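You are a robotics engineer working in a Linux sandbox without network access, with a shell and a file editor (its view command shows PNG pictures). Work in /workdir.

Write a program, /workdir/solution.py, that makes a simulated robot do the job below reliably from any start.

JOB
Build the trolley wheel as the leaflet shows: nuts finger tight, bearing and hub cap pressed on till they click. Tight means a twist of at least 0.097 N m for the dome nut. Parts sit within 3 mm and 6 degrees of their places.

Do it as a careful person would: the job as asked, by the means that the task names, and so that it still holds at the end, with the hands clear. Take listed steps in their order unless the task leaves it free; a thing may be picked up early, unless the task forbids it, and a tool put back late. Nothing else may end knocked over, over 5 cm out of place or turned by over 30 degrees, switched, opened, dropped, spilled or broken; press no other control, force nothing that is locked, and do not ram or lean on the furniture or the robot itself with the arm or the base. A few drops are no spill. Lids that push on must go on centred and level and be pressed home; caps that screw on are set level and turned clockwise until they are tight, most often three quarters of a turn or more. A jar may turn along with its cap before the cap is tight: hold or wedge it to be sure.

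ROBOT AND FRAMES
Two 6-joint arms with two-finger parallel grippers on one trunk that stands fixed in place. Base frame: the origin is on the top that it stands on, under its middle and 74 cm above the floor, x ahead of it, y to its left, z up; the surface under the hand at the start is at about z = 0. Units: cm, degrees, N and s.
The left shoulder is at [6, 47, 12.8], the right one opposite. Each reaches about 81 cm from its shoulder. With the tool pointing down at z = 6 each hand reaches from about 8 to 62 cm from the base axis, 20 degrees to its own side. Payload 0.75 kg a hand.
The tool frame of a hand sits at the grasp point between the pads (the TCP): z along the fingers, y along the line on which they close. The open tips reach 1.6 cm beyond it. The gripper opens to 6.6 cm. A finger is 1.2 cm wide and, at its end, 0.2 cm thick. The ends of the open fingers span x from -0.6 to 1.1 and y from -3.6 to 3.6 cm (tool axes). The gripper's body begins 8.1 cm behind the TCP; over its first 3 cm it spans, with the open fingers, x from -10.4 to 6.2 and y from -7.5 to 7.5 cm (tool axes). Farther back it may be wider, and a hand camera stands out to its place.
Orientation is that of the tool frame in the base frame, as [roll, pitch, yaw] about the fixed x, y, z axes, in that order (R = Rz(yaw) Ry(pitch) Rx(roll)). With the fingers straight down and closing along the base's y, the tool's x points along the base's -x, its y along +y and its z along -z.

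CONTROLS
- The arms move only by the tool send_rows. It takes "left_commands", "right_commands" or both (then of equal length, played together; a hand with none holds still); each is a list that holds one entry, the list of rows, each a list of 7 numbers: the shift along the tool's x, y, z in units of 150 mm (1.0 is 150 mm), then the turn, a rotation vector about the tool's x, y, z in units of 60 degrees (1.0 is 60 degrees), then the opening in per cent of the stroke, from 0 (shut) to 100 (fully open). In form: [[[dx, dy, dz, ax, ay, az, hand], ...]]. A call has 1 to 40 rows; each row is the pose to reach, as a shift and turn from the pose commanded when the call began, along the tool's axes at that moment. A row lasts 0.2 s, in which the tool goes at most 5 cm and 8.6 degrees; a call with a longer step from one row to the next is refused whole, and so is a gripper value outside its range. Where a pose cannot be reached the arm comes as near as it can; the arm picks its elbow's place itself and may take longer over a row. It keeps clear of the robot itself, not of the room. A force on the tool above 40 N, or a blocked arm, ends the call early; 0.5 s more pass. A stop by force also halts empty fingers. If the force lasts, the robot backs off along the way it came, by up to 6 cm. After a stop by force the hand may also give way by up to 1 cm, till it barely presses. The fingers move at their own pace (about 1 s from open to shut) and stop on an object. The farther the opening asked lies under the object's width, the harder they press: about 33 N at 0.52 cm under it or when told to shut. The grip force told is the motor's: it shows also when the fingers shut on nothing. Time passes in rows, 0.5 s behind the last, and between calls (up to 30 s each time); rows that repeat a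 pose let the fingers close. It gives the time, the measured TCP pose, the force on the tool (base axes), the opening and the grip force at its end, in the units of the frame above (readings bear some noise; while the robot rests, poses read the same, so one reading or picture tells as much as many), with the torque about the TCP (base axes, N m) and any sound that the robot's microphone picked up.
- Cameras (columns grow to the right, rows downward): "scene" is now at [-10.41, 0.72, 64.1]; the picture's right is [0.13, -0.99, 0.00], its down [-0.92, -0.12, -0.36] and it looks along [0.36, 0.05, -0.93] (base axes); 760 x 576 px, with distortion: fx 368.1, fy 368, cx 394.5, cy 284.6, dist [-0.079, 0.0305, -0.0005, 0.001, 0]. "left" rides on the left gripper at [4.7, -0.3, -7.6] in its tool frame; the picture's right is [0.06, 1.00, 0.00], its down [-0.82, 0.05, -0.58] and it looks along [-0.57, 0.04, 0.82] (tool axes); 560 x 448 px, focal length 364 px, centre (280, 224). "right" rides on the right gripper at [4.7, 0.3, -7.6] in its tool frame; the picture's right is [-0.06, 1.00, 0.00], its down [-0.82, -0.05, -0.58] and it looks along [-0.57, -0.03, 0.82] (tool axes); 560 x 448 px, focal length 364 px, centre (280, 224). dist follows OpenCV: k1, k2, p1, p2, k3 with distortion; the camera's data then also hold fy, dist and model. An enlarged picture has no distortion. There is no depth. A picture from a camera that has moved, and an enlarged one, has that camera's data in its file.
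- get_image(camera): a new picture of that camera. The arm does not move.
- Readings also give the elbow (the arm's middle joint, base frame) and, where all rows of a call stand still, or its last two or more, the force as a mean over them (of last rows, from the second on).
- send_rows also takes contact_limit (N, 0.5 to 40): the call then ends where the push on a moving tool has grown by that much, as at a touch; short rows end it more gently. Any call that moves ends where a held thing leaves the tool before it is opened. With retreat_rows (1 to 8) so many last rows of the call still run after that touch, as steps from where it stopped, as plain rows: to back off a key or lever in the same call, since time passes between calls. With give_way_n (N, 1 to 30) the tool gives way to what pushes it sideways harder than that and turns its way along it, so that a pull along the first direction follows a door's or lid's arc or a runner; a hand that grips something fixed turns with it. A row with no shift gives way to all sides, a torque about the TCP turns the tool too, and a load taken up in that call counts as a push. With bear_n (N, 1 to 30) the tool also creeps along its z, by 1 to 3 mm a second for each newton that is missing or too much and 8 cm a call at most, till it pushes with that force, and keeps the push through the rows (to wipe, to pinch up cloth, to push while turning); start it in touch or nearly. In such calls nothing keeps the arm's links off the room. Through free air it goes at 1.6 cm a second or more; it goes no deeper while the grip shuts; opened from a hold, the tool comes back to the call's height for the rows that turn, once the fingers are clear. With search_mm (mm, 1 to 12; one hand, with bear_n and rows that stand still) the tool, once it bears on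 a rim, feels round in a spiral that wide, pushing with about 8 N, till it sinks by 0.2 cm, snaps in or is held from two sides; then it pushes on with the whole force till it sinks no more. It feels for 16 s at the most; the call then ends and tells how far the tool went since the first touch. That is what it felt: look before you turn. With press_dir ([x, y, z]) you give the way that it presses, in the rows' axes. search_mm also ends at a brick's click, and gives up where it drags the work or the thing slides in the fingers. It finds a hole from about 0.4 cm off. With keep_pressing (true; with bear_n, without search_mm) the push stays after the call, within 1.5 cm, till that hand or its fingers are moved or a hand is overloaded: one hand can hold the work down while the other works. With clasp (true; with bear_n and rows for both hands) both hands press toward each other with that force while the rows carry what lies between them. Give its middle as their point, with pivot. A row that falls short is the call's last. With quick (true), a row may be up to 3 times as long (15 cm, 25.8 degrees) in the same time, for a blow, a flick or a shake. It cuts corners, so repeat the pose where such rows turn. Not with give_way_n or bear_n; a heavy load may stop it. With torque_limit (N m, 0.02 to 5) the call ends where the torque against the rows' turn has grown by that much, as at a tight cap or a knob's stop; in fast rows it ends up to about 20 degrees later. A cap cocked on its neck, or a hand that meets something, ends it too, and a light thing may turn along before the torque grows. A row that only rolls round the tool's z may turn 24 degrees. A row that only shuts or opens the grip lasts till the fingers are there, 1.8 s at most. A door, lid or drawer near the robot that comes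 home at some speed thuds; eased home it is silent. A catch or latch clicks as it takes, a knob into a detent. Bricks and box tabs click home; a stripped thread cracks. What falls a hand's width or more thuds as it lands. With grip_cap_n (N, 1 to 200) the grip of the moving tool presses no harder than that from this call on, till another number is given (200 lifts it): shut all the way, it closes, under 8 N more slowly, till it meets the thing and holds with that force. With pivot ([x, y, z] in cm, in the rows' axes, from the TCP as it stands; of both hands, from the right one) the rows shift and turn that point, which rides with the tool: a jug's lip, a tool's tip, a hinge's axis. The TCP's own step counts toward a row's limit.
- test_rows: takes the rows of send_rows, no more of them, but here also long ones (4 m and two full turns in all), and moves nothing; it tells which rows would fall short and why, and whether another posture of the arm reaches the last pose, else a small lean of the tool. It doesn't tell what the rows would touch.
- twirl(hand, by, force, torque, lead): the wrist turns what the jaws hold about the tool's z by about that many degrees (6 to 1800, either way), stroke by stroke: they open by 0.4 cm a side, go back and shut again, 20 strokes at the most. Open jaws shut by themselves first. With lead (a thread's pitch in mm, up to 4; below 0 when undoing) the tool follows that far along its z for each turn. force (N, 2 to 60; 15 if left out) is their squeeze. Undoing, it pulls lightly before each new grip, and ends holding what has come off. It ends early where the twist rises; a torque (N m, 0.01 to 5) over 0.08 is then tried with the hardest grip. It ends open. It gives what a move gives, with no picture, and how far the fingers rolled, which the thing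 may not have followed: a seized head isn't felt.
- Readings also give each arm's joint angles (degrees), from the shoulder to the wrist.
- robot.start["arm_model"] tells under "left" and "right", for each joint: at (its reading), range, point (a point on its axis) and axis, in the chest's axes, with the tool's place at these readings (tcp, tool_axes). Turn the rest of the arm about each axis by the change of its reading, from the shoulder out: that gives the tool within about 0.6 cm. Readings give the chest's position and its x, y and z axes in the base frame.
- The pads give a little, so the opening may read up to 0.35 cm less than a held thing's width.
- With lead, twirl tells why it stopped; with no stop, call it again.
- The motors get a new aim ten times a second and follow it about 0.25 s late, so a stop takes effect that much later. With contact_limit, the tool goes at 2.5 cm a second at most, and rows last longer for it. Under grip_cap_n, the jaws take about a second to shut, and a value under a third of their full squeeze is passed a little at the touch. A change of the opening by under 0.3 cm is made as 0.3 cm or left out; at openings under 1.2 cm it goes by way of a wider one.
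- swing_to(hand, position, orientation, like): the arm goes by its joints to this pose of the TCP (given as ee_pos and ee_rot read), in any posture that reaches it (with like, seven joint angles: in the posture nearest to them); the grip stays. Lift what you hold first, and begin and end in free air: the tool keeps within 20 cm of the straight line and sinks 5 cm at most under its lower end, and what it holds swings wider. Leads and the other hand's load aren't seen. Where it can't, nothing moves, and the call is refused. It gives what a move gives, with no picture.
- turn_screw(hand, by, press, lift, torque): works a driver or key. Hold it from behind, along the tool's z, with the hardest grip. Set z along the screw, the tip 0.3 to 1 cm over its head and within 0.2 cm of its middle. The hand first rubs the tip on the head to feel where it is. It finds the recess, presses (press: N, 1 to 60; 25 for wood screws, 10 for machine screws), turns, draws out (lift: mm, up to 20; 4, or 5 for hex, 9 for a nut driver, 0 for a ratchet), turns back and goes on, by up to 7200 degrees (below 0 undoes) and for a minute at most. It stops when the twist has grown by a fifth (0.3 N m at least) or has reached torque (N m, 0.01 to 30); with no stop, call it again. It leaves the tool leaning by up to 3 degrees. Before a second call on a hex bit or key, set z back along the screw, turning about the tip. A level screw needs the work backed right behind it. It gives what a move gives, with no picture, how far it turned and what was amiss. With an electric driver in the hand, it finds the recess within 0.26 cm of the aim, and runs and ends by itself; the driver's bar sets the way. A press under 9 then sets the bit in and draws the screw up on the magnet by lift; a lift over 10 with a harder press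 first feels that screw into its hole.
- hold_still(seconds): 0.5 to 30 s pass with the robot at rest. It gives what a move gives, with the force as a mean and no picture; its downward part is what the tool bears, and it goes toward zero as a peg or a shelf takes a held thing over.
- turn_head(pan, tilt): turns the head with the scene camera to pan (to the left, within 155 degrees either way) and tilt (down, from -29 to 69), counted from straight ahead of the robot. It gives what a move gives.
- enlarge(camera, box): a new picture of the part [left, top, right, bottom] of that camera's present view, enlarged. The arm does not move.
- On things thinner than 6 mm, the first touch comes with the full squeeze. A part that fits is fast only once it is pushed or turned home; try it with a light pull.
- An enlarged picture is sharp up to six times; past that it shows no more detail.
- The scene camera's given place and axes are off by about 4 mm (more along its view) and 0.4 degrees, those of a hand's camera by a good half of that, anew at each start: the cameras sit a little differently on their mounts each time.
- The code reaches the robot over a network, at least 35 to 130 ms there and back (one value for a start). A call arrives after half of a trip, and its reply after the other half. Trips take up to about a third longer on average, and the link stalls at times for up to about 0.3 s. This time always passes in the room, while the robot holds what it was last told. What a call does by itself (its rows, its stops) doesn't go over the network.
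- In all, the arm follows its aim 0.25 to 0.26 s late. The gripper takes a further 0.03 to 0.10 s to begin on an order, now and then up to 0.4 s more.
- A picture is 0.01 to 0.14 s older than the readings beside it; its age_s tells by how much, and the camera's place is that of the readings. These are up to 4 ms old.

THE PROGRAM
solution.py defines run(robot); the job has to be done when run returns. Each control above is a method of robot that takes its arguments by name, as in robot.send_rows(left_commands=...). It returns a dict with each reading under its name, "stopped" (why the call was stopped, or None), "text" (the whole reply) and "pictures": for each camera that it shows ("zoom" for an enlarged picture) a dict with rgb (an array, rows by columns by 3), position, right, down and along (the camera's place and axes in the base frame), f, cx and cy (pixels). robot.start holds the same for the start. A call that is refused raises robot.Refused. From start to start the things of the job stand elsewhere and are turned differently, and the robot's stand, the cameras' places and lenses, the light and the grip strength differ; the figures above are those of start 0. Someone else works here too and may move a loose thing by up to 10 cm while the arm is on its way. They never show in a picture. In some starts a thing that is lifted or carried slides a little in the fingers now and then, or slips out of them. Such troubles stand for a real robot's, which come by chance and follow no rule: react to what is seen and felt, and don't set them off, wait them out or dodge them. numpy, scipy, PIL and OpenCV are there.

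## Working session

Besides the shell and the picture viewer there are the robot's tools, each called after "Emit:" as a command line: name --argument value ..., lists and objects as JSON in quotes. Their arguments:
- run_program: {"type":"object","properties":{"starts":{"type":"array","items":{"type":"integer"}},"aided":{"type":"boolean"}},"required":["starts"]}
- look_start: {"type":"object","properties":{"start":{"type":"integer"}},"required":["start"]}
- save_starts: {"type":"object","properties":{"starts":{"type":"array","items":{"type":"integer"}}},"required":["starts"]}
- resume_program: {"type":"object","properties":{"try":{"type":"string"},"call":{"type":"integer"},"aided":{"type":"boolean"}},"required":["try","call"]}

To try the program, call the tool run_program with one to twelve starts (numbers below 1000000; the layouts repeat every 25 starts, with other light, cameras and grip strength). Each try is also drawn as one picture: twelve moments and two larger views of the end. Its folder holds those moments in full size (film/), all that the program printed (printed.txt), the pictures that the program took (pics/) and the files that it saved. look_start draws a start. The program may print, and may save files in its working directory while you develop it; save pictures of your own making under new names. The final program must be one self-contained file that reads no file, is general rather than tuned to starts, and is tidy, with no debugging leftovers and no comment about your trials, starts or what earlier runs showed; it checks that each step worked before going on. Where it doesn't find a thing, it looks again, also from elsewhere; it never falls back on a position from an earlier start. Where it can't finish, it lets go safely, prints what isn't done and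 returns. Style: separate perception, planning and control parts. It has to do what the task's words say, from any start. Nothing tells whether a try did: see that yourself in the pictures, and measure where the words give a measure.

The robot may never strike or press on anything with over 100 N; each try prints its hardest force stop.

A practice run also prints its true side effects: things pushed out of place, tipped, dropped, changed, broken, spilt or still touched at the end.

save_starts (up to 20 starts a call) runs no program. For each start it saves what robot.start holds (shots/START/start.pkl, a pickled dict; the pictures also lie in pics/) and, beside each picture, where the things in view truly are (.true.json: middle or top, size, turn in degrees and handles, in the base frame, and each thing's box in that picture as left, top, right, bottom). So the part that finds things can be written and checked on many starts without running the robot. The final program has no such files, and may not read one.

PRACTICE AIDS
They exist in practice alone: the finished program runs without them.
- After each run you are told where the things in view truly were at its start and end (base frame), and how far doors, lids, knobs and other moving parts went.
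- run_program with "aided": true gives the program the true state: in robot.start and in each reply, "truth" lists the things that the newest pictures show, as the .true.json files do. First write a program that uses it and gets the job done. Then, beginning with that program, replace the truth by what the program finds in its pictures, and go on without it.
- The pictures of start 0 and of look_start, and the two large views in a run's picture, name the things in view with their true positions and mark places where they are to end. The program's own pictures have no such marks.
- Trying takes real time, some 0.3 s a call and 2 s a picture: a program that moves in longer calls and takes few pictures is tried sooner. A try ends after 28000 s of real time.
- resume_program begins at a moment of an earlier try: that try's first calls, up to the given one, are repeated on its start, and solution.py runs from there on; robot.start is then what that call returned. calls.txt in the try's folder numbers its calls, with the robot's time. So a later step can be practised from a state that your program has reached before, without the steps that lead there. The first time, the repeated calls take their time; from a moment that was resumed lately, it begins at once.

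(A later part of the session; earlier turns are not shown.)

```bash
cd /workdir; cat src/j_bench.py
```

```text
# ======================================================================================
# Planning: looking for parts, picking them up and setting them down
# ======================================================================================
PAD = 0.3            # the middle of the finger pads lies this far along the tool's x
TYRE_WALL = 7.42     # radius of the middle of the tyre's wall
CARRY = 8.0          # height of a carried part's underside
LOOKOUTS = [(16, 20), (4, 22), (30, 20), (22, 40)]


def upright(frame):
    return standing(frame[:3, 3], yaw_of(frame))


def nearest_yaw(yaw, wanted, symmetry):
    return wanted + wrap(yaw - wanted, symmetry) if symmetry else wanted


def grasp_of(kind, part, facing, pitch=0.0, side=0):
    """The tool's pose for gripping a part. The tyre is taken by its wall, on the tool's one `side`."""
    tool = pointing_down(part[:3, 3] + (kind.tips + 0.5 * abs(np.sin(np.radians(pitch)))) * UP, facing, pitch)
    return tool @ pose([0 if kind is NUT else -PAD, side * TYRE_WALL, -TIP])


def opening_for(kind):
    return min(FULL_OPENING, kind.width + (0.7 if kind is STUDDED else 1.5))


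def carry_height(kind):
    return CARRY + kind.tips + TIP


class Load:
    """A part in a hand. `held` is its pose in the tool's frame."""

    def __init__(self, arm, kind, held):
        self.arm, self.kind, self.held = arm, kind, held

    @property
    def pose(self):
        return self.arm.tool @ self.held


class Bench:
    """What is known of the table, and the handling of the parts on it."""

    def __init__(self, robot):
        self.robot = robot
        self.arms = [Arm(robot, side) for side in ("left", "right")]
        self.fixtures = MAST_POSTS + [(*arm.shoulder[:2], *post) for arm in self.arms for post in BASE_POSTS]
        self.loose = {TYRE: 1, OUTER: 1, NUT: 4, TUBE: 1, BEARING: 1, CAP: 1}
        self.spots = {kind: [] for kind in self.loose}
        self.wheel = None
        self.stage = STUDDED     # what the wheel looks like by now
        self.nuts = {}           # stud -> whether the nut on it is tight
        self.load = None
        self.last_seen = {}      # arm -> the kind that it last looked at
        self.tried = []          # the poses chosen in this step, and in its failed attempts
        self.shunned = []

    # ---- room ----
    def arm_for(self, position):
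        arm = min(self.arms, key=lambda arm: arm.reach(position))
        self.park(self.other(arm))
        return arm

    def other(self, arm):
        return self.arms[1 - self.arms.index(arm)]

    def park(self, arm):
        home = pointing_down(arm.shoulder * [1, 1, 0] + [24, 0, 22], 0)
        if np.linalg.norm(difference(home, arm.tool)[:3]) > 3:
            arm.travel(home, 16)

    def obstacles(self, leaving=None):
        """Cylinders round all that stands on the table, but for the part at `leaving`."""
        things = [(kind, spot) for kind, spots in self.spots.items() for spot in spots] + [(self.stage, self.wheel[:3, 3])]
        return self.fixtures + [post for kind, spot in things for post in kind.posts_at(spot, 0.4)
                                if leaving is None or flat_distance(spot, leaving) > 1.5]

    def choose(self, arm, options, opening, height, rise=0.0, leaving=None):
        """The cheapest of the (cost, pose, ...) options that the hand can come down to from `rise` above,
        with some room to spare."""
        posts = self.obstacles(leaving)

        def cost(option):
            twist = wrap(facing_of(option[1]) - arm.bearing(option[1][:3, 3]))
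            shunned = sum(np.abs(difference(option[1], other) * [1, 1, 1, 8, 8, 8]).max() < 1.5 for other in self.shunned)
            return option[0] + abs(twist) / 90 + 100 * (abs(twist) > 165) + shunned + crowding(option[1], opening, posts)

        for option in sorted(options, key=cost)[:50]:
            goal = option[1]
            spare = [pose(0.6 * direction(angle) + z * UP) @ goal for z in (1.5, -0.3) for angle in (0, 90, 180, 270)]
            if arm.can_follow(arm.route(raised(goal, rise), height), opening, spare):
                note("chose", cost(option), goal[:3, 3], wrap(facing_of(goal) - arm.bearing(goal[:3, 3])), tilt_of(goal))
                self.tried.append(goal)
                return option[1:]
        raise Failure("the %s hand has no room there" % arm.side)

    def free_spot(self, arm, kind, near):
        """The nearest place where a part can be set down and taken up again with the hand upright."""
        posts = self.obstacles()
        places = [place for place in TABLE if 5 < place[0] < 31 and abs(place[1]) < 47 and 24 < arm.reach(place) < 48
                  and flat_distance(place, MAST) > 21]
        return min(places, key=lambda place: flat_distance(place, near)
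                   + 20 * max(0.0, kind.posts[0][0] + 3.5 - clearance(place[None], posts)))

    # ---- looking ----
    def view(self, arm, target, distance, twist=0.0, height=14.0):
        """Takes an empty hand to where its camera has a good view of a point."""
        views = [(abs(pitch) / 20 + abs(aside) / 45, arm.viewpoint(target, arm.bearing(target) + twist + aside, distance, pitch))
                 for aside in range(-90, 91, 30) for pitch in (0, -15, 15, -30)]
        arm.travel(self.choose(arm, views, FULL_OPENING, height)[0], height, opening=FULL_OPENING)

    def lookouts(self):
        """Yields picture takers that overlook the table: the scene camera, then the hands from several places."""
        for arm in self.arms:
            self.park(arm)
        yield lambda box=None: take_picture(self.robot, "scene", box)
        for x, y in LOOKOUTS:
            for arm in self.arms:
                target = np.array([x, y * np.sign(arm.shoulder[1]), 0])
                self.park(self.other(arm))
                try:
                    self.view(arm, target, 32, height=18)
                except Failure:
                    continue
                yield arm.look

    def take_stock(self, look):
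        """Adds the loose parts that a camera shows to those that are known."""
        wanted = {kind: count for kind, count in self.loose.items() if count}
        for kind, spots in spot_parts(look, wanted, self.fixtures + self.stage.posts_at(self.wheel[:3, 3], 0.0)).items():
            others = [old for old in self.spots[kind] if all(flat_distance(old, new) > 2.5 for new in spots)]
            self.spots[kind] = (spots + others)[:self.loose[kind]]

    def survey(self):
        for look in self.lookouts():
            self.take_stock(look)
            if all(len(self.spots[kind]) == count for kind, count in self.loose.items()):
                return

    def wheel_picture(self, arm, point, radius):
        """A picture round a point, with the nuts on the wheel and the part in the hand masked."""
        picture = arm.look_at(point, radius)
        for stud in self.nuts:
            picture.hide_part(NUT, self.wheel @ pose(STUD_PLACES[stud] + FLANGE_TOP * UP))
        if self.load and self.load.arm is arm and not self.load.kind.large:
            picture.hide_part(self.load.kind, self.load.pose)
        return picture

    def sight(self, arm, kind, guess, spread):
        """Measures a standing part with the hand's camera, which also refines the arm's calibration."""
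        picture = self.wheel_picture(arm, apply(guess, kind.height / 2 * UP), min(kind.radius, 10 if kind is TYRE else 6) + spread)
        fit = locate(picture, kind, guess, spread, 6.0 if kind.large else 0.3)
        if fit is None:
            return None
        if kind is STUDDED:
            twin = locate(picture, OUTER, fit.pose, 0.5, 2.0)
            if twin and twin.share > fit.share:
                return None
        flat = bool(kind.large and kind.symmetry)
        level = min((0.0, kind.level), key=lambda level: abs(fit.pose[2, 3] - level))
        arm.calibration.learn(arm.angles, fit.place, level, 0.003 if flat else 0.008, flat, self.last_seen.get(arm) is kind)
        self.last_seen[arm] = kind
        return arm.tool @ arm.calibration.mount() @ fit.place

    def sight_wheel(self, arm, spread=3.0):
        """Measures the wheel, where it was last or else anywhere in the hand's view."""
        seen = self.sight(arm, self.stage, self.wheel, spread)
        if seen is None:
            for _, point in sorted(marks_in(arm.look(), self.stage.mark), key=lambda mark: flat_distance(mark[1], self.wheel[:3, 3])):
                self.wheel = standing(point * [1, 1, 0], yaw_of(self.wheel))
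                seen = self.sight(arm, self.stage, self.wheel, 3.0)
                if seen is not None:
                    break
            else:
                raise WheelLost("the wheel is not where it was")
        self.wheel = standing(seen[:3, 3], nearest_yaw(yaw_of(seen), yaw_of(self.wheel), 90))
        return seen

    def find_wheel(self):
        """Looks for the wheel all over the table."""
        yaw = 0.0 if self.wheel is None else yaw_of(self.wheel)
        for look in self.lookouts():
            for spot in sorted(spot_parts(look, {self.stage: 2}, self.fixtures)[self.stage], key=lambda spot: abs(spot[1])):
                self.wheel = standing(spot, yaw)
                arm = self.arm_for(spot)
                try:
                    self.view(arm, spot + 3 * UP, 26, height=18)
                    return self.sight_wheel(arm, 4.0)
                except Failure:
                    continue
        raise Failure("the %s was not found" % self.stage.name)

    def calibrate(self, arm):
        """Two views of the wheel from different sides tell how the arm's readings are off."""
        self.park(self.other(arm))
        for distance, twist in ((24, 0), (20, 45 * np.sign(arm.shoulder[1]))):
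            self.view(arm, apply(self.wheel, 3 * UP), distance, twist, 18)
            self.sight_wheel(arm)

    def inspect_spots(self, kind):
        """Takes a close look at the places where a kind of part was seen, till one is there."""
        while self.spots[kind]:
            spot = max(self.spots[kind], key=lambda spot: np.hypot(spot[0], spot[1]))
            arm = self.arm_for(spot)
            guess = standing([spot[0], spot[1], kind.level])
            self.spots[kind] = [other for other in self.spots[kind] if other is not spot]
            self.view(arm, apply(guess, kind.height / 2 * UP), 17 + kind.radius)
            self.last_seen[arm] = None
            part = self.sight(arm, kind, guess, 4.0 if kind.large else 2.5)
            if part is not None:
                self.spots[kind].append(part[:3, 3])
                return arm, upright(part)
        return None

    def find(self, kind):
        """Gives a loose part's pose and the arm that has just seen it."""
        found, lookouts = self.inspect_spots(kind), self.lookouts()
        while found is None:
            look = next(lookouts, None)
            if look is None:
                raise Failure("no %s was found" % kind.name)
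            self.take_stock(look)
            found = self.inspect_spots(kind)
        return found

    # ---- handling ----
    def grasps(self, arm, kind, part):
        """(cost, pose, facing, pitch, side) for the ways to grip a part."""
        if kind is NUT:
            facings = yaw_of(part) + np.arange(0, 360, 60)
        elif kind is STUDDED:
            facings = yaw_of(part) + np.arange(45, 360, 90)
        else:
            facings = arm.bearing(part[:3, 3]) + np.arange(0, 360, 20)
        pitches = (0,) if kind.large else (0, -15, 15, -30, 30)
        side = int(np.sign(arm.shoulder[1])) if kind is TYRE else 0
        return [(3 * (pitch != 0) + abs(pitch) / 30, grasp_of(kind, part, facing, pitch, side), facing, pitch, side)
                for facing in facings for pitch in pitches]

    def grab(self, arm, kind, part):
        """Grips a part that the arm has seen, and lifts it a little."""
        opening, rise = opening_for(kind), max(3.5, kind.height - kind.tips + 2)
        grasp, facing, pitch, side = self.choose(arm, self.grasps(arm, kind, part), opening, 11, rise, part[:3, 3])
        arm.travel(raised(grasp, rise), 11, opening=FULL_OPENING if kind.large else opening + 1.0)
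        seen = self.sight(arm, kind, part, 0.8)
        if seen is None or flat_distance(seen[:3, 3], part[:3, 3]) > 1.0:
            raise Failure("the %s is no longer where it was" % kind.name)
        if kind is not TYRE:
            part = standing(seen[:3, 3], nearest_yaw(yaw_of(seen), yaw_of(part), kind.symmetry))
        if not kind.large:
            facing = nearest_yaw(yaw_of(part), facing, kind.symmetry)
            part = standing(part[:3, 3], facing)
        grasp = grasp_of(kind, part, facing, pitch, side)
        arm.grip(opening)
        arm.settle(raised(grasp, rise - 2.5) if kind.large else grasp, 0.1 if kind.large else 0.06, 1.0)
        if kind.large:
            arm.move(grasp, 0.5)
        held = inverse(arm.tool) @ part
        held[1, 3] = -side * TYRE_WALL
        arm.grip(0)
        note("grabbed", kind.name, held[:3, 3], arm.width)
        if not arm.holds(kind.width):
            raise Failure("the fingers missed the %s" % kind.name)
        self.load = Load(arm, kind, held)
        if kind in self.spots:
            self.spots[kind] = [spot for spot in self.spots[kind] if flat_distance(spot, part[:3, 3]) > 1.5]
        arm.lift(1.0 if kind is STUDDED else 3.0, 0.5, free=False)
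        return self.load

    def release(self, rise):
        arm, kind, self.load = self.load.arm, self.load.kind, None
        arm.grip(min(opening_for(kind), kind.width + 0.9))
        arm.lift(rise, free=False)

    def set_down(self, spot, height):
        """Stands the load on the table."""
        load = self.load
        turned = load.arm.bearing(spot) - load.arm.bearing(load.pose[:3, 3]) if load.kind is not STUDDED else 0
        part = standing([spot[0], spot[1], 0], yaw_of(load.pose) + turned)
        load.arm.travel(raised(part, 1.0) @ inverse(load.held), height)
        load.arm.move(raised(part, -0.1) @ inverse(load.held), 0.3, free=False)
        self.release(load.kind.height - load.kind.tips + 2)

    def set_aside(self):
        kind = self.load.kind
        spot = self.free_spot(self.load.arm, kind, self.load.pose[:3, 3])
        self.set_down(spot, carry_height(kind))
        self.spots[kind].append(spot)

    def fetch(self, kind):
        """Picks up a part with the hand upright; from a cramped place it is first moved to a free one."""
        for _ in range(3):
            arm, part = self.find(kind)
            if tilt_of(self.grab(arm, kind, part).held) < 8:
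                return self.load
            self.set_aside()
        raise Failure("the %s cannot be taken with the hand upright" % kind.name)

    def clear_hands(self):
        """Sets down what is still held and parks the hands."""
        reply = self.robot.hold_still(seconds=0.5)
        for arm in self.arms:
            arm.read(reply)
            if not (self.load and self.load.arm is arm and arm.holds(self.load.kind.width)):
                self.load = None if self.load and self.load.arm is arm else self.load
                arm.grip(min(FULL_OPENING, arm.width + 0.8))
            if arm.tool[2, 3] < 13:
                arm.back_off(4)
        if self.load:
            self.park(self.other(self.load.arm))
            if self.load.kind is STUDDED:
                self.set_down(self.wheel[:3, 3], 0.0)
            else:
                self.set_aside()
        for arm in self.arms:
            self.park(arm)
```

```bash
cd /workdir; cat src/a_base.py src/c_parts.py src/d_find.py
```

```text
"""Builds the trolley wheel: tyre, outer rim half, four dome nuts, spacer tube, bearing, hub cap.

Lengths are in cm. A pose is a 4 x 4 matrix. The file has four parts: geometry, perception,
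control and planning.
"""
import cv2
import numpy as np
from scipy.spatial.transform import Rotation

# ======================================================================================
# Geometry
# ======================================================================================
UP = np.array([0.0, 0.0, 1.0])


def pose(position=(0, 0, 0), rotation=None):
    result = np.eye(4)
    result[:3, 3] = position
    if rotation is not None:
        result[:3, :3] = rotation
    return result


def turn(rotvec):
    return Rotation.from_rotvec(rotvec).as_matrix()


def turn_z(degrees):
    return turn([0, 0, np.radians(degrees)])


def turn_y(degrees):
    return turn([0, np.radians(degrees), 0])


def rotvec_of(rotation):
    return Rotation.from_matrix(rotation).as_rotvec()


def inverse(frame):
    return pose(-frame[:3, :3].T @ frame[:3, 3], frame[:3, :3].T)


def apply(frame, points):
    return np.asarray(points, float) @ frame[:3, :3].T + frame[:3, 3]


def nudge(step):
    """The pose for a small step: a shift followed by a rotation vector in radians."""
    return pose(step[:3], turn(step[3:]))


def difference(goal, now):
    """The shift and rotation vector from one pose to another, in the axes they are given in."""
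    return np.r_[goal[:3, 3] - now[:3, 3], rotvec_of(goal[:3, :3] @ now[:3, :3].T)]


def raised(frame, height):
    return pose([0, 0, height]) @ frame


def heading(vector):
    return float(np.degrees(np.arctan2(vector[1], vector[0])))


def direction(degrees):
    return np.array([np.cos(np.radians(degrees)), np.sin(np.radians(degrees)), 0.0])


def wrap(angle, period=360.0):
    return (angle + period / 2) % period - period / 2


def yaw_of(frame):
    return heading(frame[:3, 0])


def tilt_of(frame):
    return float(np.degrees(np.arccos(min(1.0, abs(frame[2, 2])))))


def flat_distance(a, b):
    return float(np.hypot(a[0] - b[0], a[1] - b[1]))


def standing(position, yaw=0.0):
    """The pose of a part that stands upright."""
    return pose(position, turn_z(yaw))


def pointing_down(position, facing, pitch=0.0):
    """The pose of a tool with its fingers down and its camera looking towards `facing`."""
    return pose(position, turn_z(facing) @ turn_y(pitch) @ np.diag([-1.0, 1.0, -1.0]))


def facing_of(tool):
    return heading(tool[:3, 1]) - 90.0


def spokes(count):
    angle = (np.arange(count) + 0.5) * 2 * np.pi / count
    return np.c_[np.cos(angle), np.sin(angle), np.zeros(count)]


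def along_rays(points, eye, height):
    """Where the rays from `eye` through the points pass a height."""
    share = (height - eye[2]) / np.minimum(points[..., 2:] - eye[2], -1.0)
    return eye + (points - eye) * share


def clearance(points, posts):
    """How far points stay outside upright cylinders (x, y, radius, bottom, top); below zero is inside one."""
    x, y, radius, bottom, top = np.array(posts, float).T[:, :, None]
    aside = np.hypot(points[:, 0] - x, points[:, 1] - y) - radius
    return float(np.maximum(aside, np.maximum(points[:, 2] - top, bottom - points[:, 2])).min())


# ======================================================================================
# Perception: the parts' shapes. Each part's frame is at the middle of its underside.
# ======================================================================================
RIM_FACE = 2.6
FLANGE_TOP, POCKET_FLOOR, STUD_TOP, BOSS_TOP = 5.2, 5.8, 6.0, 6.6
STUD_PLACES = [3.9 * direction(90 * k) for k in range(4)]
HOLE_PLACES = [3.3 * direction(90 * k + 45) for k in range(4)]


def seen_past(points, eye, radius, height):
    """Which points show through a round opening at `height`."""
    crossing = along_rays(points, eye, height)
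    return (np.hypot(crossing[:, 0], crossing[:, 1]) < radius) | (points[:, 2] > height)


def studded_edges(eye):
    edges = [circle(place + 2.5 * UP, 0.86, "R", 1) for place in HOLE_PLACES]
    edges.append(circle(2.5 * UP, 0.75, "R", 1))
    edges += [circle(place + STUD_TOP * UP, 0.29, "grey", 0, 12, 0.3) for place in STUD_PLACES]
    edges.append(outline(eye, [(5.8, 0.1), (5.8, 0.75), (4.75, 2.35), (4.5, 2.6)], "red", -1, weight=0.5))
    return edges


def tyred_edges(eye):
    """The studded half as it shows inside the tyre."""
    edges = [edge.only(seen_past(edge.points, eye, TYRE_BORE - 0.1, TYRE_BEAD)) for edge in studded_edges(eye)[:-1]]
    drum = circle(2.35 * UP, 4.75, "red", -1, 64, 0.5)
    bead = circle(TYRE_BEAD * UP, TYRE_BORE, "red", -1, 64, 0.1)
    return edges + [drum.only(seen_past(drum.points, eye, TYRE_BORE - 0.1, TYRE_BEAD) & (drum.outward @ eye < 0)),
                    bead.only(bead.outward @ eye > TYRE_BORE + 0.1 * eye[2])]


def outer_edges(eye):
    edges = [circle(place + RIM_FACE * UP, 0.85, "R", 1) for place in HOLE_PLACES]
    edges += [circle(place + RIM_FACE * UP, 0.435, "R", 1, 20) for place in STUD_PLACES]
    edges.append(outline(eye, [(5.8, 1.8), (5.8, 2.42), (5.58, 2.6)], "red", -1))
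    return edges


def joined_edges(eye):
    """The outer half as it shows on the wheel, in the wheel's frame."""
    edges = [circle(place + FLANGE_TOP * UP, 0.85, "R", 1) for place in HOLE_PLACES]
    return edges + [outline(eye, [(5.8, 4.4), (5.8, 5.02), (5.58, FLANGE_TOP)], "red", -1)]


TYRE_BORE, TYRE_BEAD = 4.87, 4.15
TYRE_TREAD = [(8.8, 0.33), (9.45, 0.8), (9.8, 1.3), (9.97, 2.0), (9.97, 3.0), (9.8, 3.7), (9.45, 4.2), (8.8, 4.67),
              (7.8, 4.98)]


def tyre_edges(eye):
    far, near = (circle(TYRE_BEAD * UP, TYRE_BORE, *looks, 72) for looks in (("log", 1), ("colour", -1)))
    bottom = circle(0.85 * UP, TYRE_BORE, "colour", -1, 72)
    wall_seen = far.outward @ eye < TYRE_BORE
    return [far.only(wall_seen), near.only(~wall_seen), bottom.only(seen_past(bottom.points, eye, TYRE_BORE, TYRE_BEAD)),
            outline(eye, TYRE_TREAD, "blue", 1, 144)]


NUT_FLATS, NUT_HEX, NUT_HEIGHT = 1.3, 0.9, 1.75
DOME_CENTRE, DOME_RADIUS = 1.15 * UP, 0.58


def nut_edges(eye):
    corners = [NUT_FLATS / np.sqrt(3) * direction(60 * k) for k in range(7)]
    faces = [direction(60 * k + 30) for k in range(6)]
    shown = [face @ eye > NUT_FLATS / 2 + 0.05 * eye[2] for face in faces]
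    edges = []
    for k, face in enumerate(faces):
        top = segment(corners[k] + NUT_HEX * UP, corners[k + 1] + NUT_HEX * UP, face, "grey", -1, 8)
        ray = (eye - top.points) / np.linalg.norm(eye - top.points, axis=1, keepdims=True)
        beside_dome = np.linalg.norm(np.cross(DOME_CENTRE - top.points, ray), axis=1) > DOME_RADIUS + 0.02
        edges.append(top.only(beside_dome | shown[k]))
        if shown[k]:
            edges.append(segment(corners[k], corners[k + 1], face, "log", 0, 8))
        if shown[k] or shown[k - 1]:
            edges.append(segment(corners[k] + 0.1 * UP, corners[k] + 0.85 * UP, np.cross(UP, eye), "log", 0, 4, 0.5))
    return edges


def nut_top_edges(eye):
    """The corners and the dome of a nut whose flats are covered or mirror what is round them."""
    across = np.cross(UP, eye) / np.linalg.norm(np.cross(UP, eye))
    axes = np.array([across, np.cross(eye - DOME_CENTRE, across) / np.linalg.norm(eye - DOME_CENTRE), UP])
    out = spokes(40) @ axes
    dome = Edge(DOME_CENTRE + DOME_RADIUS * out, np.cross(eye - DOME_CENTRE, out), out, "log", 0, 0.5)
    corners = [edge for edge in nut_edges(eye) if edge.channel == "grey"]
    return corners + [dome.only(dome.points[:, 2] > DOME_CENTRE[2])]


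BEARING_WIDTH, BEARING_HEIGHT = 2.6, 0.8


def bearing_edges(eye):
    top = BEARING_HEIGHT * UP
    return [circle(top, 1.22, "R", -1, 40, 0.3), circle(top, 1.1, "R", 1, 40), circle(top, 0.75, "R", -1, 32),
            circle(top, 0.51, "R", 1, 24, 0.3)]


CAP_WIDTH, CAP_HEIGHT = 4.0, 1.4


def cap_edges(eye):
    hole = circle(CAP_HEIGHT * UP, 0.55, "R", 1, 32)
    return [outline(eye, [(2.01, 0.0), (2.01, 1.2), (1.82, 1.4)], "yellow", -1, 64), hole]


TUBE_WIDTH, TUBE_LENGTH = 1.4, 4.8


def tube_top_edges(eye):
    return [circle(TUBE_LENGTH * UP, 0.52, "grey", 1, 32), circle(TUBE_LENGTH * UP, 0.635, "grey", -1, 32, 0.2)]


def tube_edges(eye):
    edges = tube_top_edges(eye)
    for side in (-1, 1):
        out = direction(heading(eye) + side * np.degrees(np.arccos(0.7 / max(np.hypot(eye[0], eye[1]), 0.8))))
        edges.append(segment(0.7 * out + 0.2 * UP, 0.7 * out + 4.4 * UP, out, "log", 0, 16, 0.5))
    foot = circle(0.05 * UP, 0.7, "log", 0, 32, 0.5)
    return edges + [foot.only(foot.outward @ eye > 0.7)]


class Mark:
    """How a part looks from above: a channel's level, from 0 to 1, within each of several radii round its
    axis, at some height over the table. None is any level. `least` is the correlation that it takes."""

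    def __init__(self, channel, height, least, rings):
        self.channel, self.height, self.least, self.step = channel, height, least, rings[0][0] / 22
        distance = self.step * np.hypot(*np.mgrid[-22:23, -22:23])
        self.template = np.full(distance.shape, np.nan, np.float32)
        for radius, level in rings:
            self.template[distance < radius] = level


RIM_RINGS = [(7.3, 0), (6.3, None), (5.3, 1), (4.3, None), (2.3, 1), (1.0, None)]
TYRE_RINGS = [(12.5, 1), (10.7, None), (9.3, 0), (5.2, None)]


class Kind:
    """A kind of part. `level` is the height of its underside before it is picked up, `posts` are the
    (radius, top) of cylinders that enclose it, and `grain` is the size of its finest edges.
    It is gripped where it is `width` wide, with the fingertips `tips` above its underside."""

    def __init__(self, name, edges, mark, posts, grain, symmetry=0, width=0.0, tips=0.0, level=0.0, good=0.5):
        self.name, self.edges, self.mark, self.posts, self.grain = name, edges, mark, posts, grain
        self.symmetry, self.width, self.tips, self.level, self.good = symmetry, width, tips, level, good
        self.radius, self.height = np.max(posts, 0)
        self.large = self.radius > 5

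    def posts_at(self, position, margin):
        return [(position[0], position[1], radius + margin, -5.0, self.level + top + 0.2) for radius, top in self.posts]


STUDDED = Kind("studded half", studded_edges, Mark("red", 2.6, 0.75, RIM_RINGS),
               [(5.8, 2.6), (4.3, 6.0)], 0.15, 90, width=4.9, tips=1.9)
TYRE = Kind("tyre", tyre_edges, Mark("blue", 4.0, 0.7, TYRE_RINGS + [(2.5, 1)]),
            [(10.0, 4.0), (9.0, 5.0)], 0.25, width=5.15, tips=2.3, good=0.35)
OUTER = Kind("outer half", outer_edges, STUDDED.mark, [(5.8, 2.6), (1.7, 4.0)], 0.15, 90, width=3.4, tips=2.9)
NUT = Kind("dome nut", nut_edges, Mark("R", 1.35, 0.6, [(1.6, 0), (0.9, None), (0.45, 1)]),
           [(0.75, NUT_HEIGHT)], 0.04, 60, width=NUT_FLATS, tips=0.27, good=0.4)
TUBE = Kind("spacer tube", tube_edges, Mark("R", 5.8, 0.6, [(1.0, 0.35), (0.7, 1), (0.52, 0)]),
            [(0.7, TUBE_LENGTH), (3.5, 0.0)], 0.04, width=TUBE_WIDTH, tips=3.6, level=1.0)
BEARING = Kind("bearing", bearing_edges, Mark("R", 0.8, 0.6, [(1.7, 0.2), (1.3, 1), (1.1, 0), (0.75, 1), (0.51, 0)]),
               [(1.3, BEARING_HEIGHT)], 0.04, width=BEARING_WIDTH, tips=0.35)
CAP = Kind("hub cap", cap_edges, Mark("yellow", 1.4, 0.72, [(3.2, 0), (2.3, None), (1.8, 1), (0.7, None), (0.45, 0)]),
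           [(2.0, CAP_HEIGHT)], 0.08, width=CAP_WIDTH, tips=0.45)
TYRED = Kind("wheel", tyred_edges, Mark("red", 3.5, 0.7, [(9.0, 0), (6.5, None), (2.6, 1)]),
             TYRE.posts + [(4.3, 6.0)], 0.15, 90)
JOINED = Kind("wheel", joined_edges, Mark("red", FLANGE_TOP, 0.7, RIM_RINGS[:4]), TYRE.posts + [(4.7, 8.0)], 0.15, 90)

# What shows of a small part on the wheel, and how high on the part that is.
TOPS = {NUT: (nut_top_edges, 1.0), TUBE: (tube_top_edges, TUBE_LENGTH), BEARING: (bearing_edges, BEARING_HEIGHT),
        CAP: (cap_edges, CAP_HEIGHT)}


# ======================================================================================
# Perception: finding parts
# ======================================================================================
TABLE = np.array([(x, y, 0.0) for x in range(-10, 45, 2) for y in range(-54, 55, 2)])


def correlate(view, seen, template):
    """How well a template (NaN: any value) matches the seen part of a view, at each place."""
    used = np.isfinite(template).astype(np.float32)
    pattern = np.nan_to_num(template)
    seen = seen.astype(np.float32)
    view = (view - view.mean()) * seen

    def slide(image, kernel):
        return cv2.filter2D(image, -1, kernel, borderType=cv2.BORDER_CONSTANT)

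    count = np.maximum(slide(seen, used), 1)
    view_sum, pattern_sum = slide(view, used), slide(seen, pattern)
    view_spread = np.maximum(slide(view * view, used) - view_sum ** 2 / count, 0) + 50 * count
    pattern_spread = np.maximum(slide(seen, pattern * pattern) - pattern_sum ** 2 / count, 0) + 1e-3 * count
    score = (slide(view, pattern) - view_sum * pattern_sum / count) / np.sqrt(view_spread * pattern_spread)
    return score * (count > 0.7 * used.sum())


def marks_in(picture, mark):
    """(score, point) for the places over the table where a picture shows a mark."""
    area = TABLE[picture.shows(picture.pixels(TABLE + mark.height * UP))]
    if not len(area):
        return []
    x, y = np.meshgrid(*(np.arange(low - 3, high + 3, mark.step) for low, high in zip(area.min(0)[:2], area.max(0)[:2])))
    grid = np.stack([x, y, np.full_like(x, mark.height)], -1)
    pixels = picture.pixels(grid)
    score = correlate(sample(picture.channel(mark.channel), pixels), picture.shows(pixels), mark.template)
    peaks = (score > mark.least) & (score == cv2.dilate(score, np.ones(mark.template.shape, np.uint8)))
    return list(zip(score[peaks], grid[peaks]))


def tiles_of(picture):
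    """Overlapping boxes of a picture that, enlarged, show the table finely enough for the small parts."""
    area = TABLE[picture.shows(picture.pixels(TABLE))]
    if not len(area):
        return []
    pixels, whole = picture.pixels(area), np.array([picture.width, picture.height])
    distance = np.median(np.linalg.norm(area - picture.camera[:3, 3], axis=1))
    size = whole / np.clip(distance / picture.focal[0] / 0.05, 1.5, 6)
    cells = np.unique((pixels - pixels.min(0)) // (0.8 * size), axis=0)
    middles = np.clip(pixels.min(0) + (cells + 0.5) * 0.8 * size, size / 2, whole - size / 2)
    return [[int(value) for value in np.r_[middle - size / 2, middle + size / 2]] for middle in middles]


def spot_parts(look, wanted, posts):
    """Where parts seem to stand in a camera's view, the likeliest first. `look` takes a picture of a box or of
    the whole, `wanted` tells how many of each kind are sought, and what lies on `posts` is passed over."""
    whole = look()
    tiles = [] if all(kind.large for kind in wanted) else [look(box) for box in tiles_of(whole)]
    posts, spots = list(posts), {kind: [] for kind in wanted}
    for kind in sorted(wanted, key=lambda kind: -kind.mark.step if kind is not NUT else 0):
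        marks = [mark for picture in ([whole] if kind.large else tiles) for mark in marks_in(picture, kind.mark)]
        for score, point in sorted(marks, key=lambda mark: -mark[0]):
            ray = along_rays(point, whole.camera[:3, 3], np.arange(0, 7, 0.5)[:, None])
            if len(spots[kind]) < wanted[kind] and clearance(point[None] if kind.large else ray, posts) > 0:
                note("spotted", kind.name, score, point)
                spots[kind].append(point * [1, 1, 0])
                posts += kind.posts_at(point, 0.8)
    keep(picture=whole, tag="survey")
    return spots


def locate(picture, kind, guess, spread, tilt=0.3, twist=180.0):
    """Fits a part that is within `spread` cm and within `tilt` and `twist` degrees of the pose `guess`.
    Gives None if it is not there."""
    twist = min(twist, kind.symmetry / 2)
    sizes = (0.94, 1, 1.06) if 0.06 * kind.radius > kind.grain else (1,)
    place = inverse(picture.camera) @ guess
    leeway = (0.5, 0.5, 0.12 * place[2, 3], tilt, tilt, 6 if kind.symmetry else 0.01)
    rough = sweep_edges(picture, place, kind.edges, (spread, spread), kind.grain, np.arange(-twist, twist + 0.1, 6), sizes)
    fit = max((fit_edges(picture, each, kind.edges, leeway, 2.5 * kind.grain) for each in rough[:3]), key=lambda fit: fit.count)
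    note("locate", kind.name, fit.share, fit.count, fit.pose[:3, 3], yaw_of(fit.pose), tilt_of(fit.pose))
    keep(picture=picture, tag=kind.name, kind=kind.edges.__name__, guess=guess, place=fit.place, spread=spread, tilt=tilt)
    return fit if fit.share > kind.good and fit.count > 20 else None


def locate_held(picture, kind, guess):
    """Fits a small part that the fingers hold along its y, so that it can only have slid or tipped in its x-z plane."""
    edges = nut_top_edges if kind is NUT else kind.edges
    rough, = sweep_edges(picture, inverse(picture.camera) @ guess, edges, (0.06, 0.6), kind.grain / 2)
    fit = fit_edges(picture, rough, edges, (0.2, 0.02, 0.05, 0.2, 0.2 if kind is NUT else 4.0, 0.1), 2 * kind.grain)
    note("locate held", kind.name, fit.share, fit.count, difference(inverse(guess) @ fit.pose, np.eye(4)) * [1, 1, 1, 57, 57, 57])
    keep(picture=picture, tag="held " + kind.name, kind=edges.__name__, guess=guess, place=fit.place)
    return fit if fit.share > 0.4 else None


def height_over_seat(picture, kind, seat, most):
    """How far a small part stands over its seat, up to `most`; None if it is not on the seat's axis."""
    edges, top = TOPS[kind]
    eye = picture.camera[:3, 3]
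    place = inverse(picture.camera) @ raised(seat, most / 2)
    rough = sweep_edges(picture, place, edges, (0.15 + 0.15 * most, 0.15 + 0.35 * most), kind.grain,
                        np.arange(0, kind.symmetry + 1, 6))
    fit = max((fit_edges(picture, each, edges, (0.3, 0.3, 0.5, 0.3, 0.3, 6 if kind.symmetry else 0.01), 2.5 * kind.grain)
               for each in rough[:3]), key=lambda fit: fit.count)
    heights = np.arange(-0.6, most + 0.6, 0.02)
    ray = along_rays(apply(fit.pose, top * UP), eye, seat[2, 3] + top + heights[:, None])
    aside = np.linalg.norm(ray[:, :2] - seat[:2, 3], axis=1)
    note("height", kind.name, fit.share, fit.count, heights[aside.argmin()], aside.min())
    keep(picture=picture, tag="seated " + kind.name, kind=edges.__name__, guess=seat, place=fit.place)
    return heights[aside.argmin()] if fit.share > 0.4 and aside.min() < 0.2 else None


def covered_share(picture, wheel, stud):
    """The share of a nut's top at this stud that is not the red of the flange behind it; None if it is not in view."""
    eye = apply(inverse(wheel), picture.camera[:3, 3])
    points = STUD_PLACES[stud] + 6.5 * UP + np.concatenate([radius * spokes(24) for radius in (0.15, 0.3, 0.45)])
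    plain = [clearance(along_rays(point, eye, np.array([[5.3], [5.6], [6.0]])), [(*STUD_PLACES[stud][:2], 0.5, 0, 7)]) > 0
             and clearance(along_rays(point[None], eye, FLANGE_TOP), [(*place[:2], 1.0, 0, 7) for place in HOLE_PLACES]) > 0
             and np.hypot(*along_rays(point, eye, FLANGE_TOP)[:2]) < 5.6 for point in points]
    pixels = picture.pixels(apply(wheel, points))
    pixels = pixels[picture.shows(pixels) & plain]
    if len(pixels) < 8:
        return None
    red = picture.channel("red")
    flange = np.percentile(sample(red, picture.pixels(apply(wheel, 5.1 * spokes(48) + FLANGE_TOP * UP))), 75)
    return float(np.mean(sample(red, pixels) < 0.5 * flange))
```

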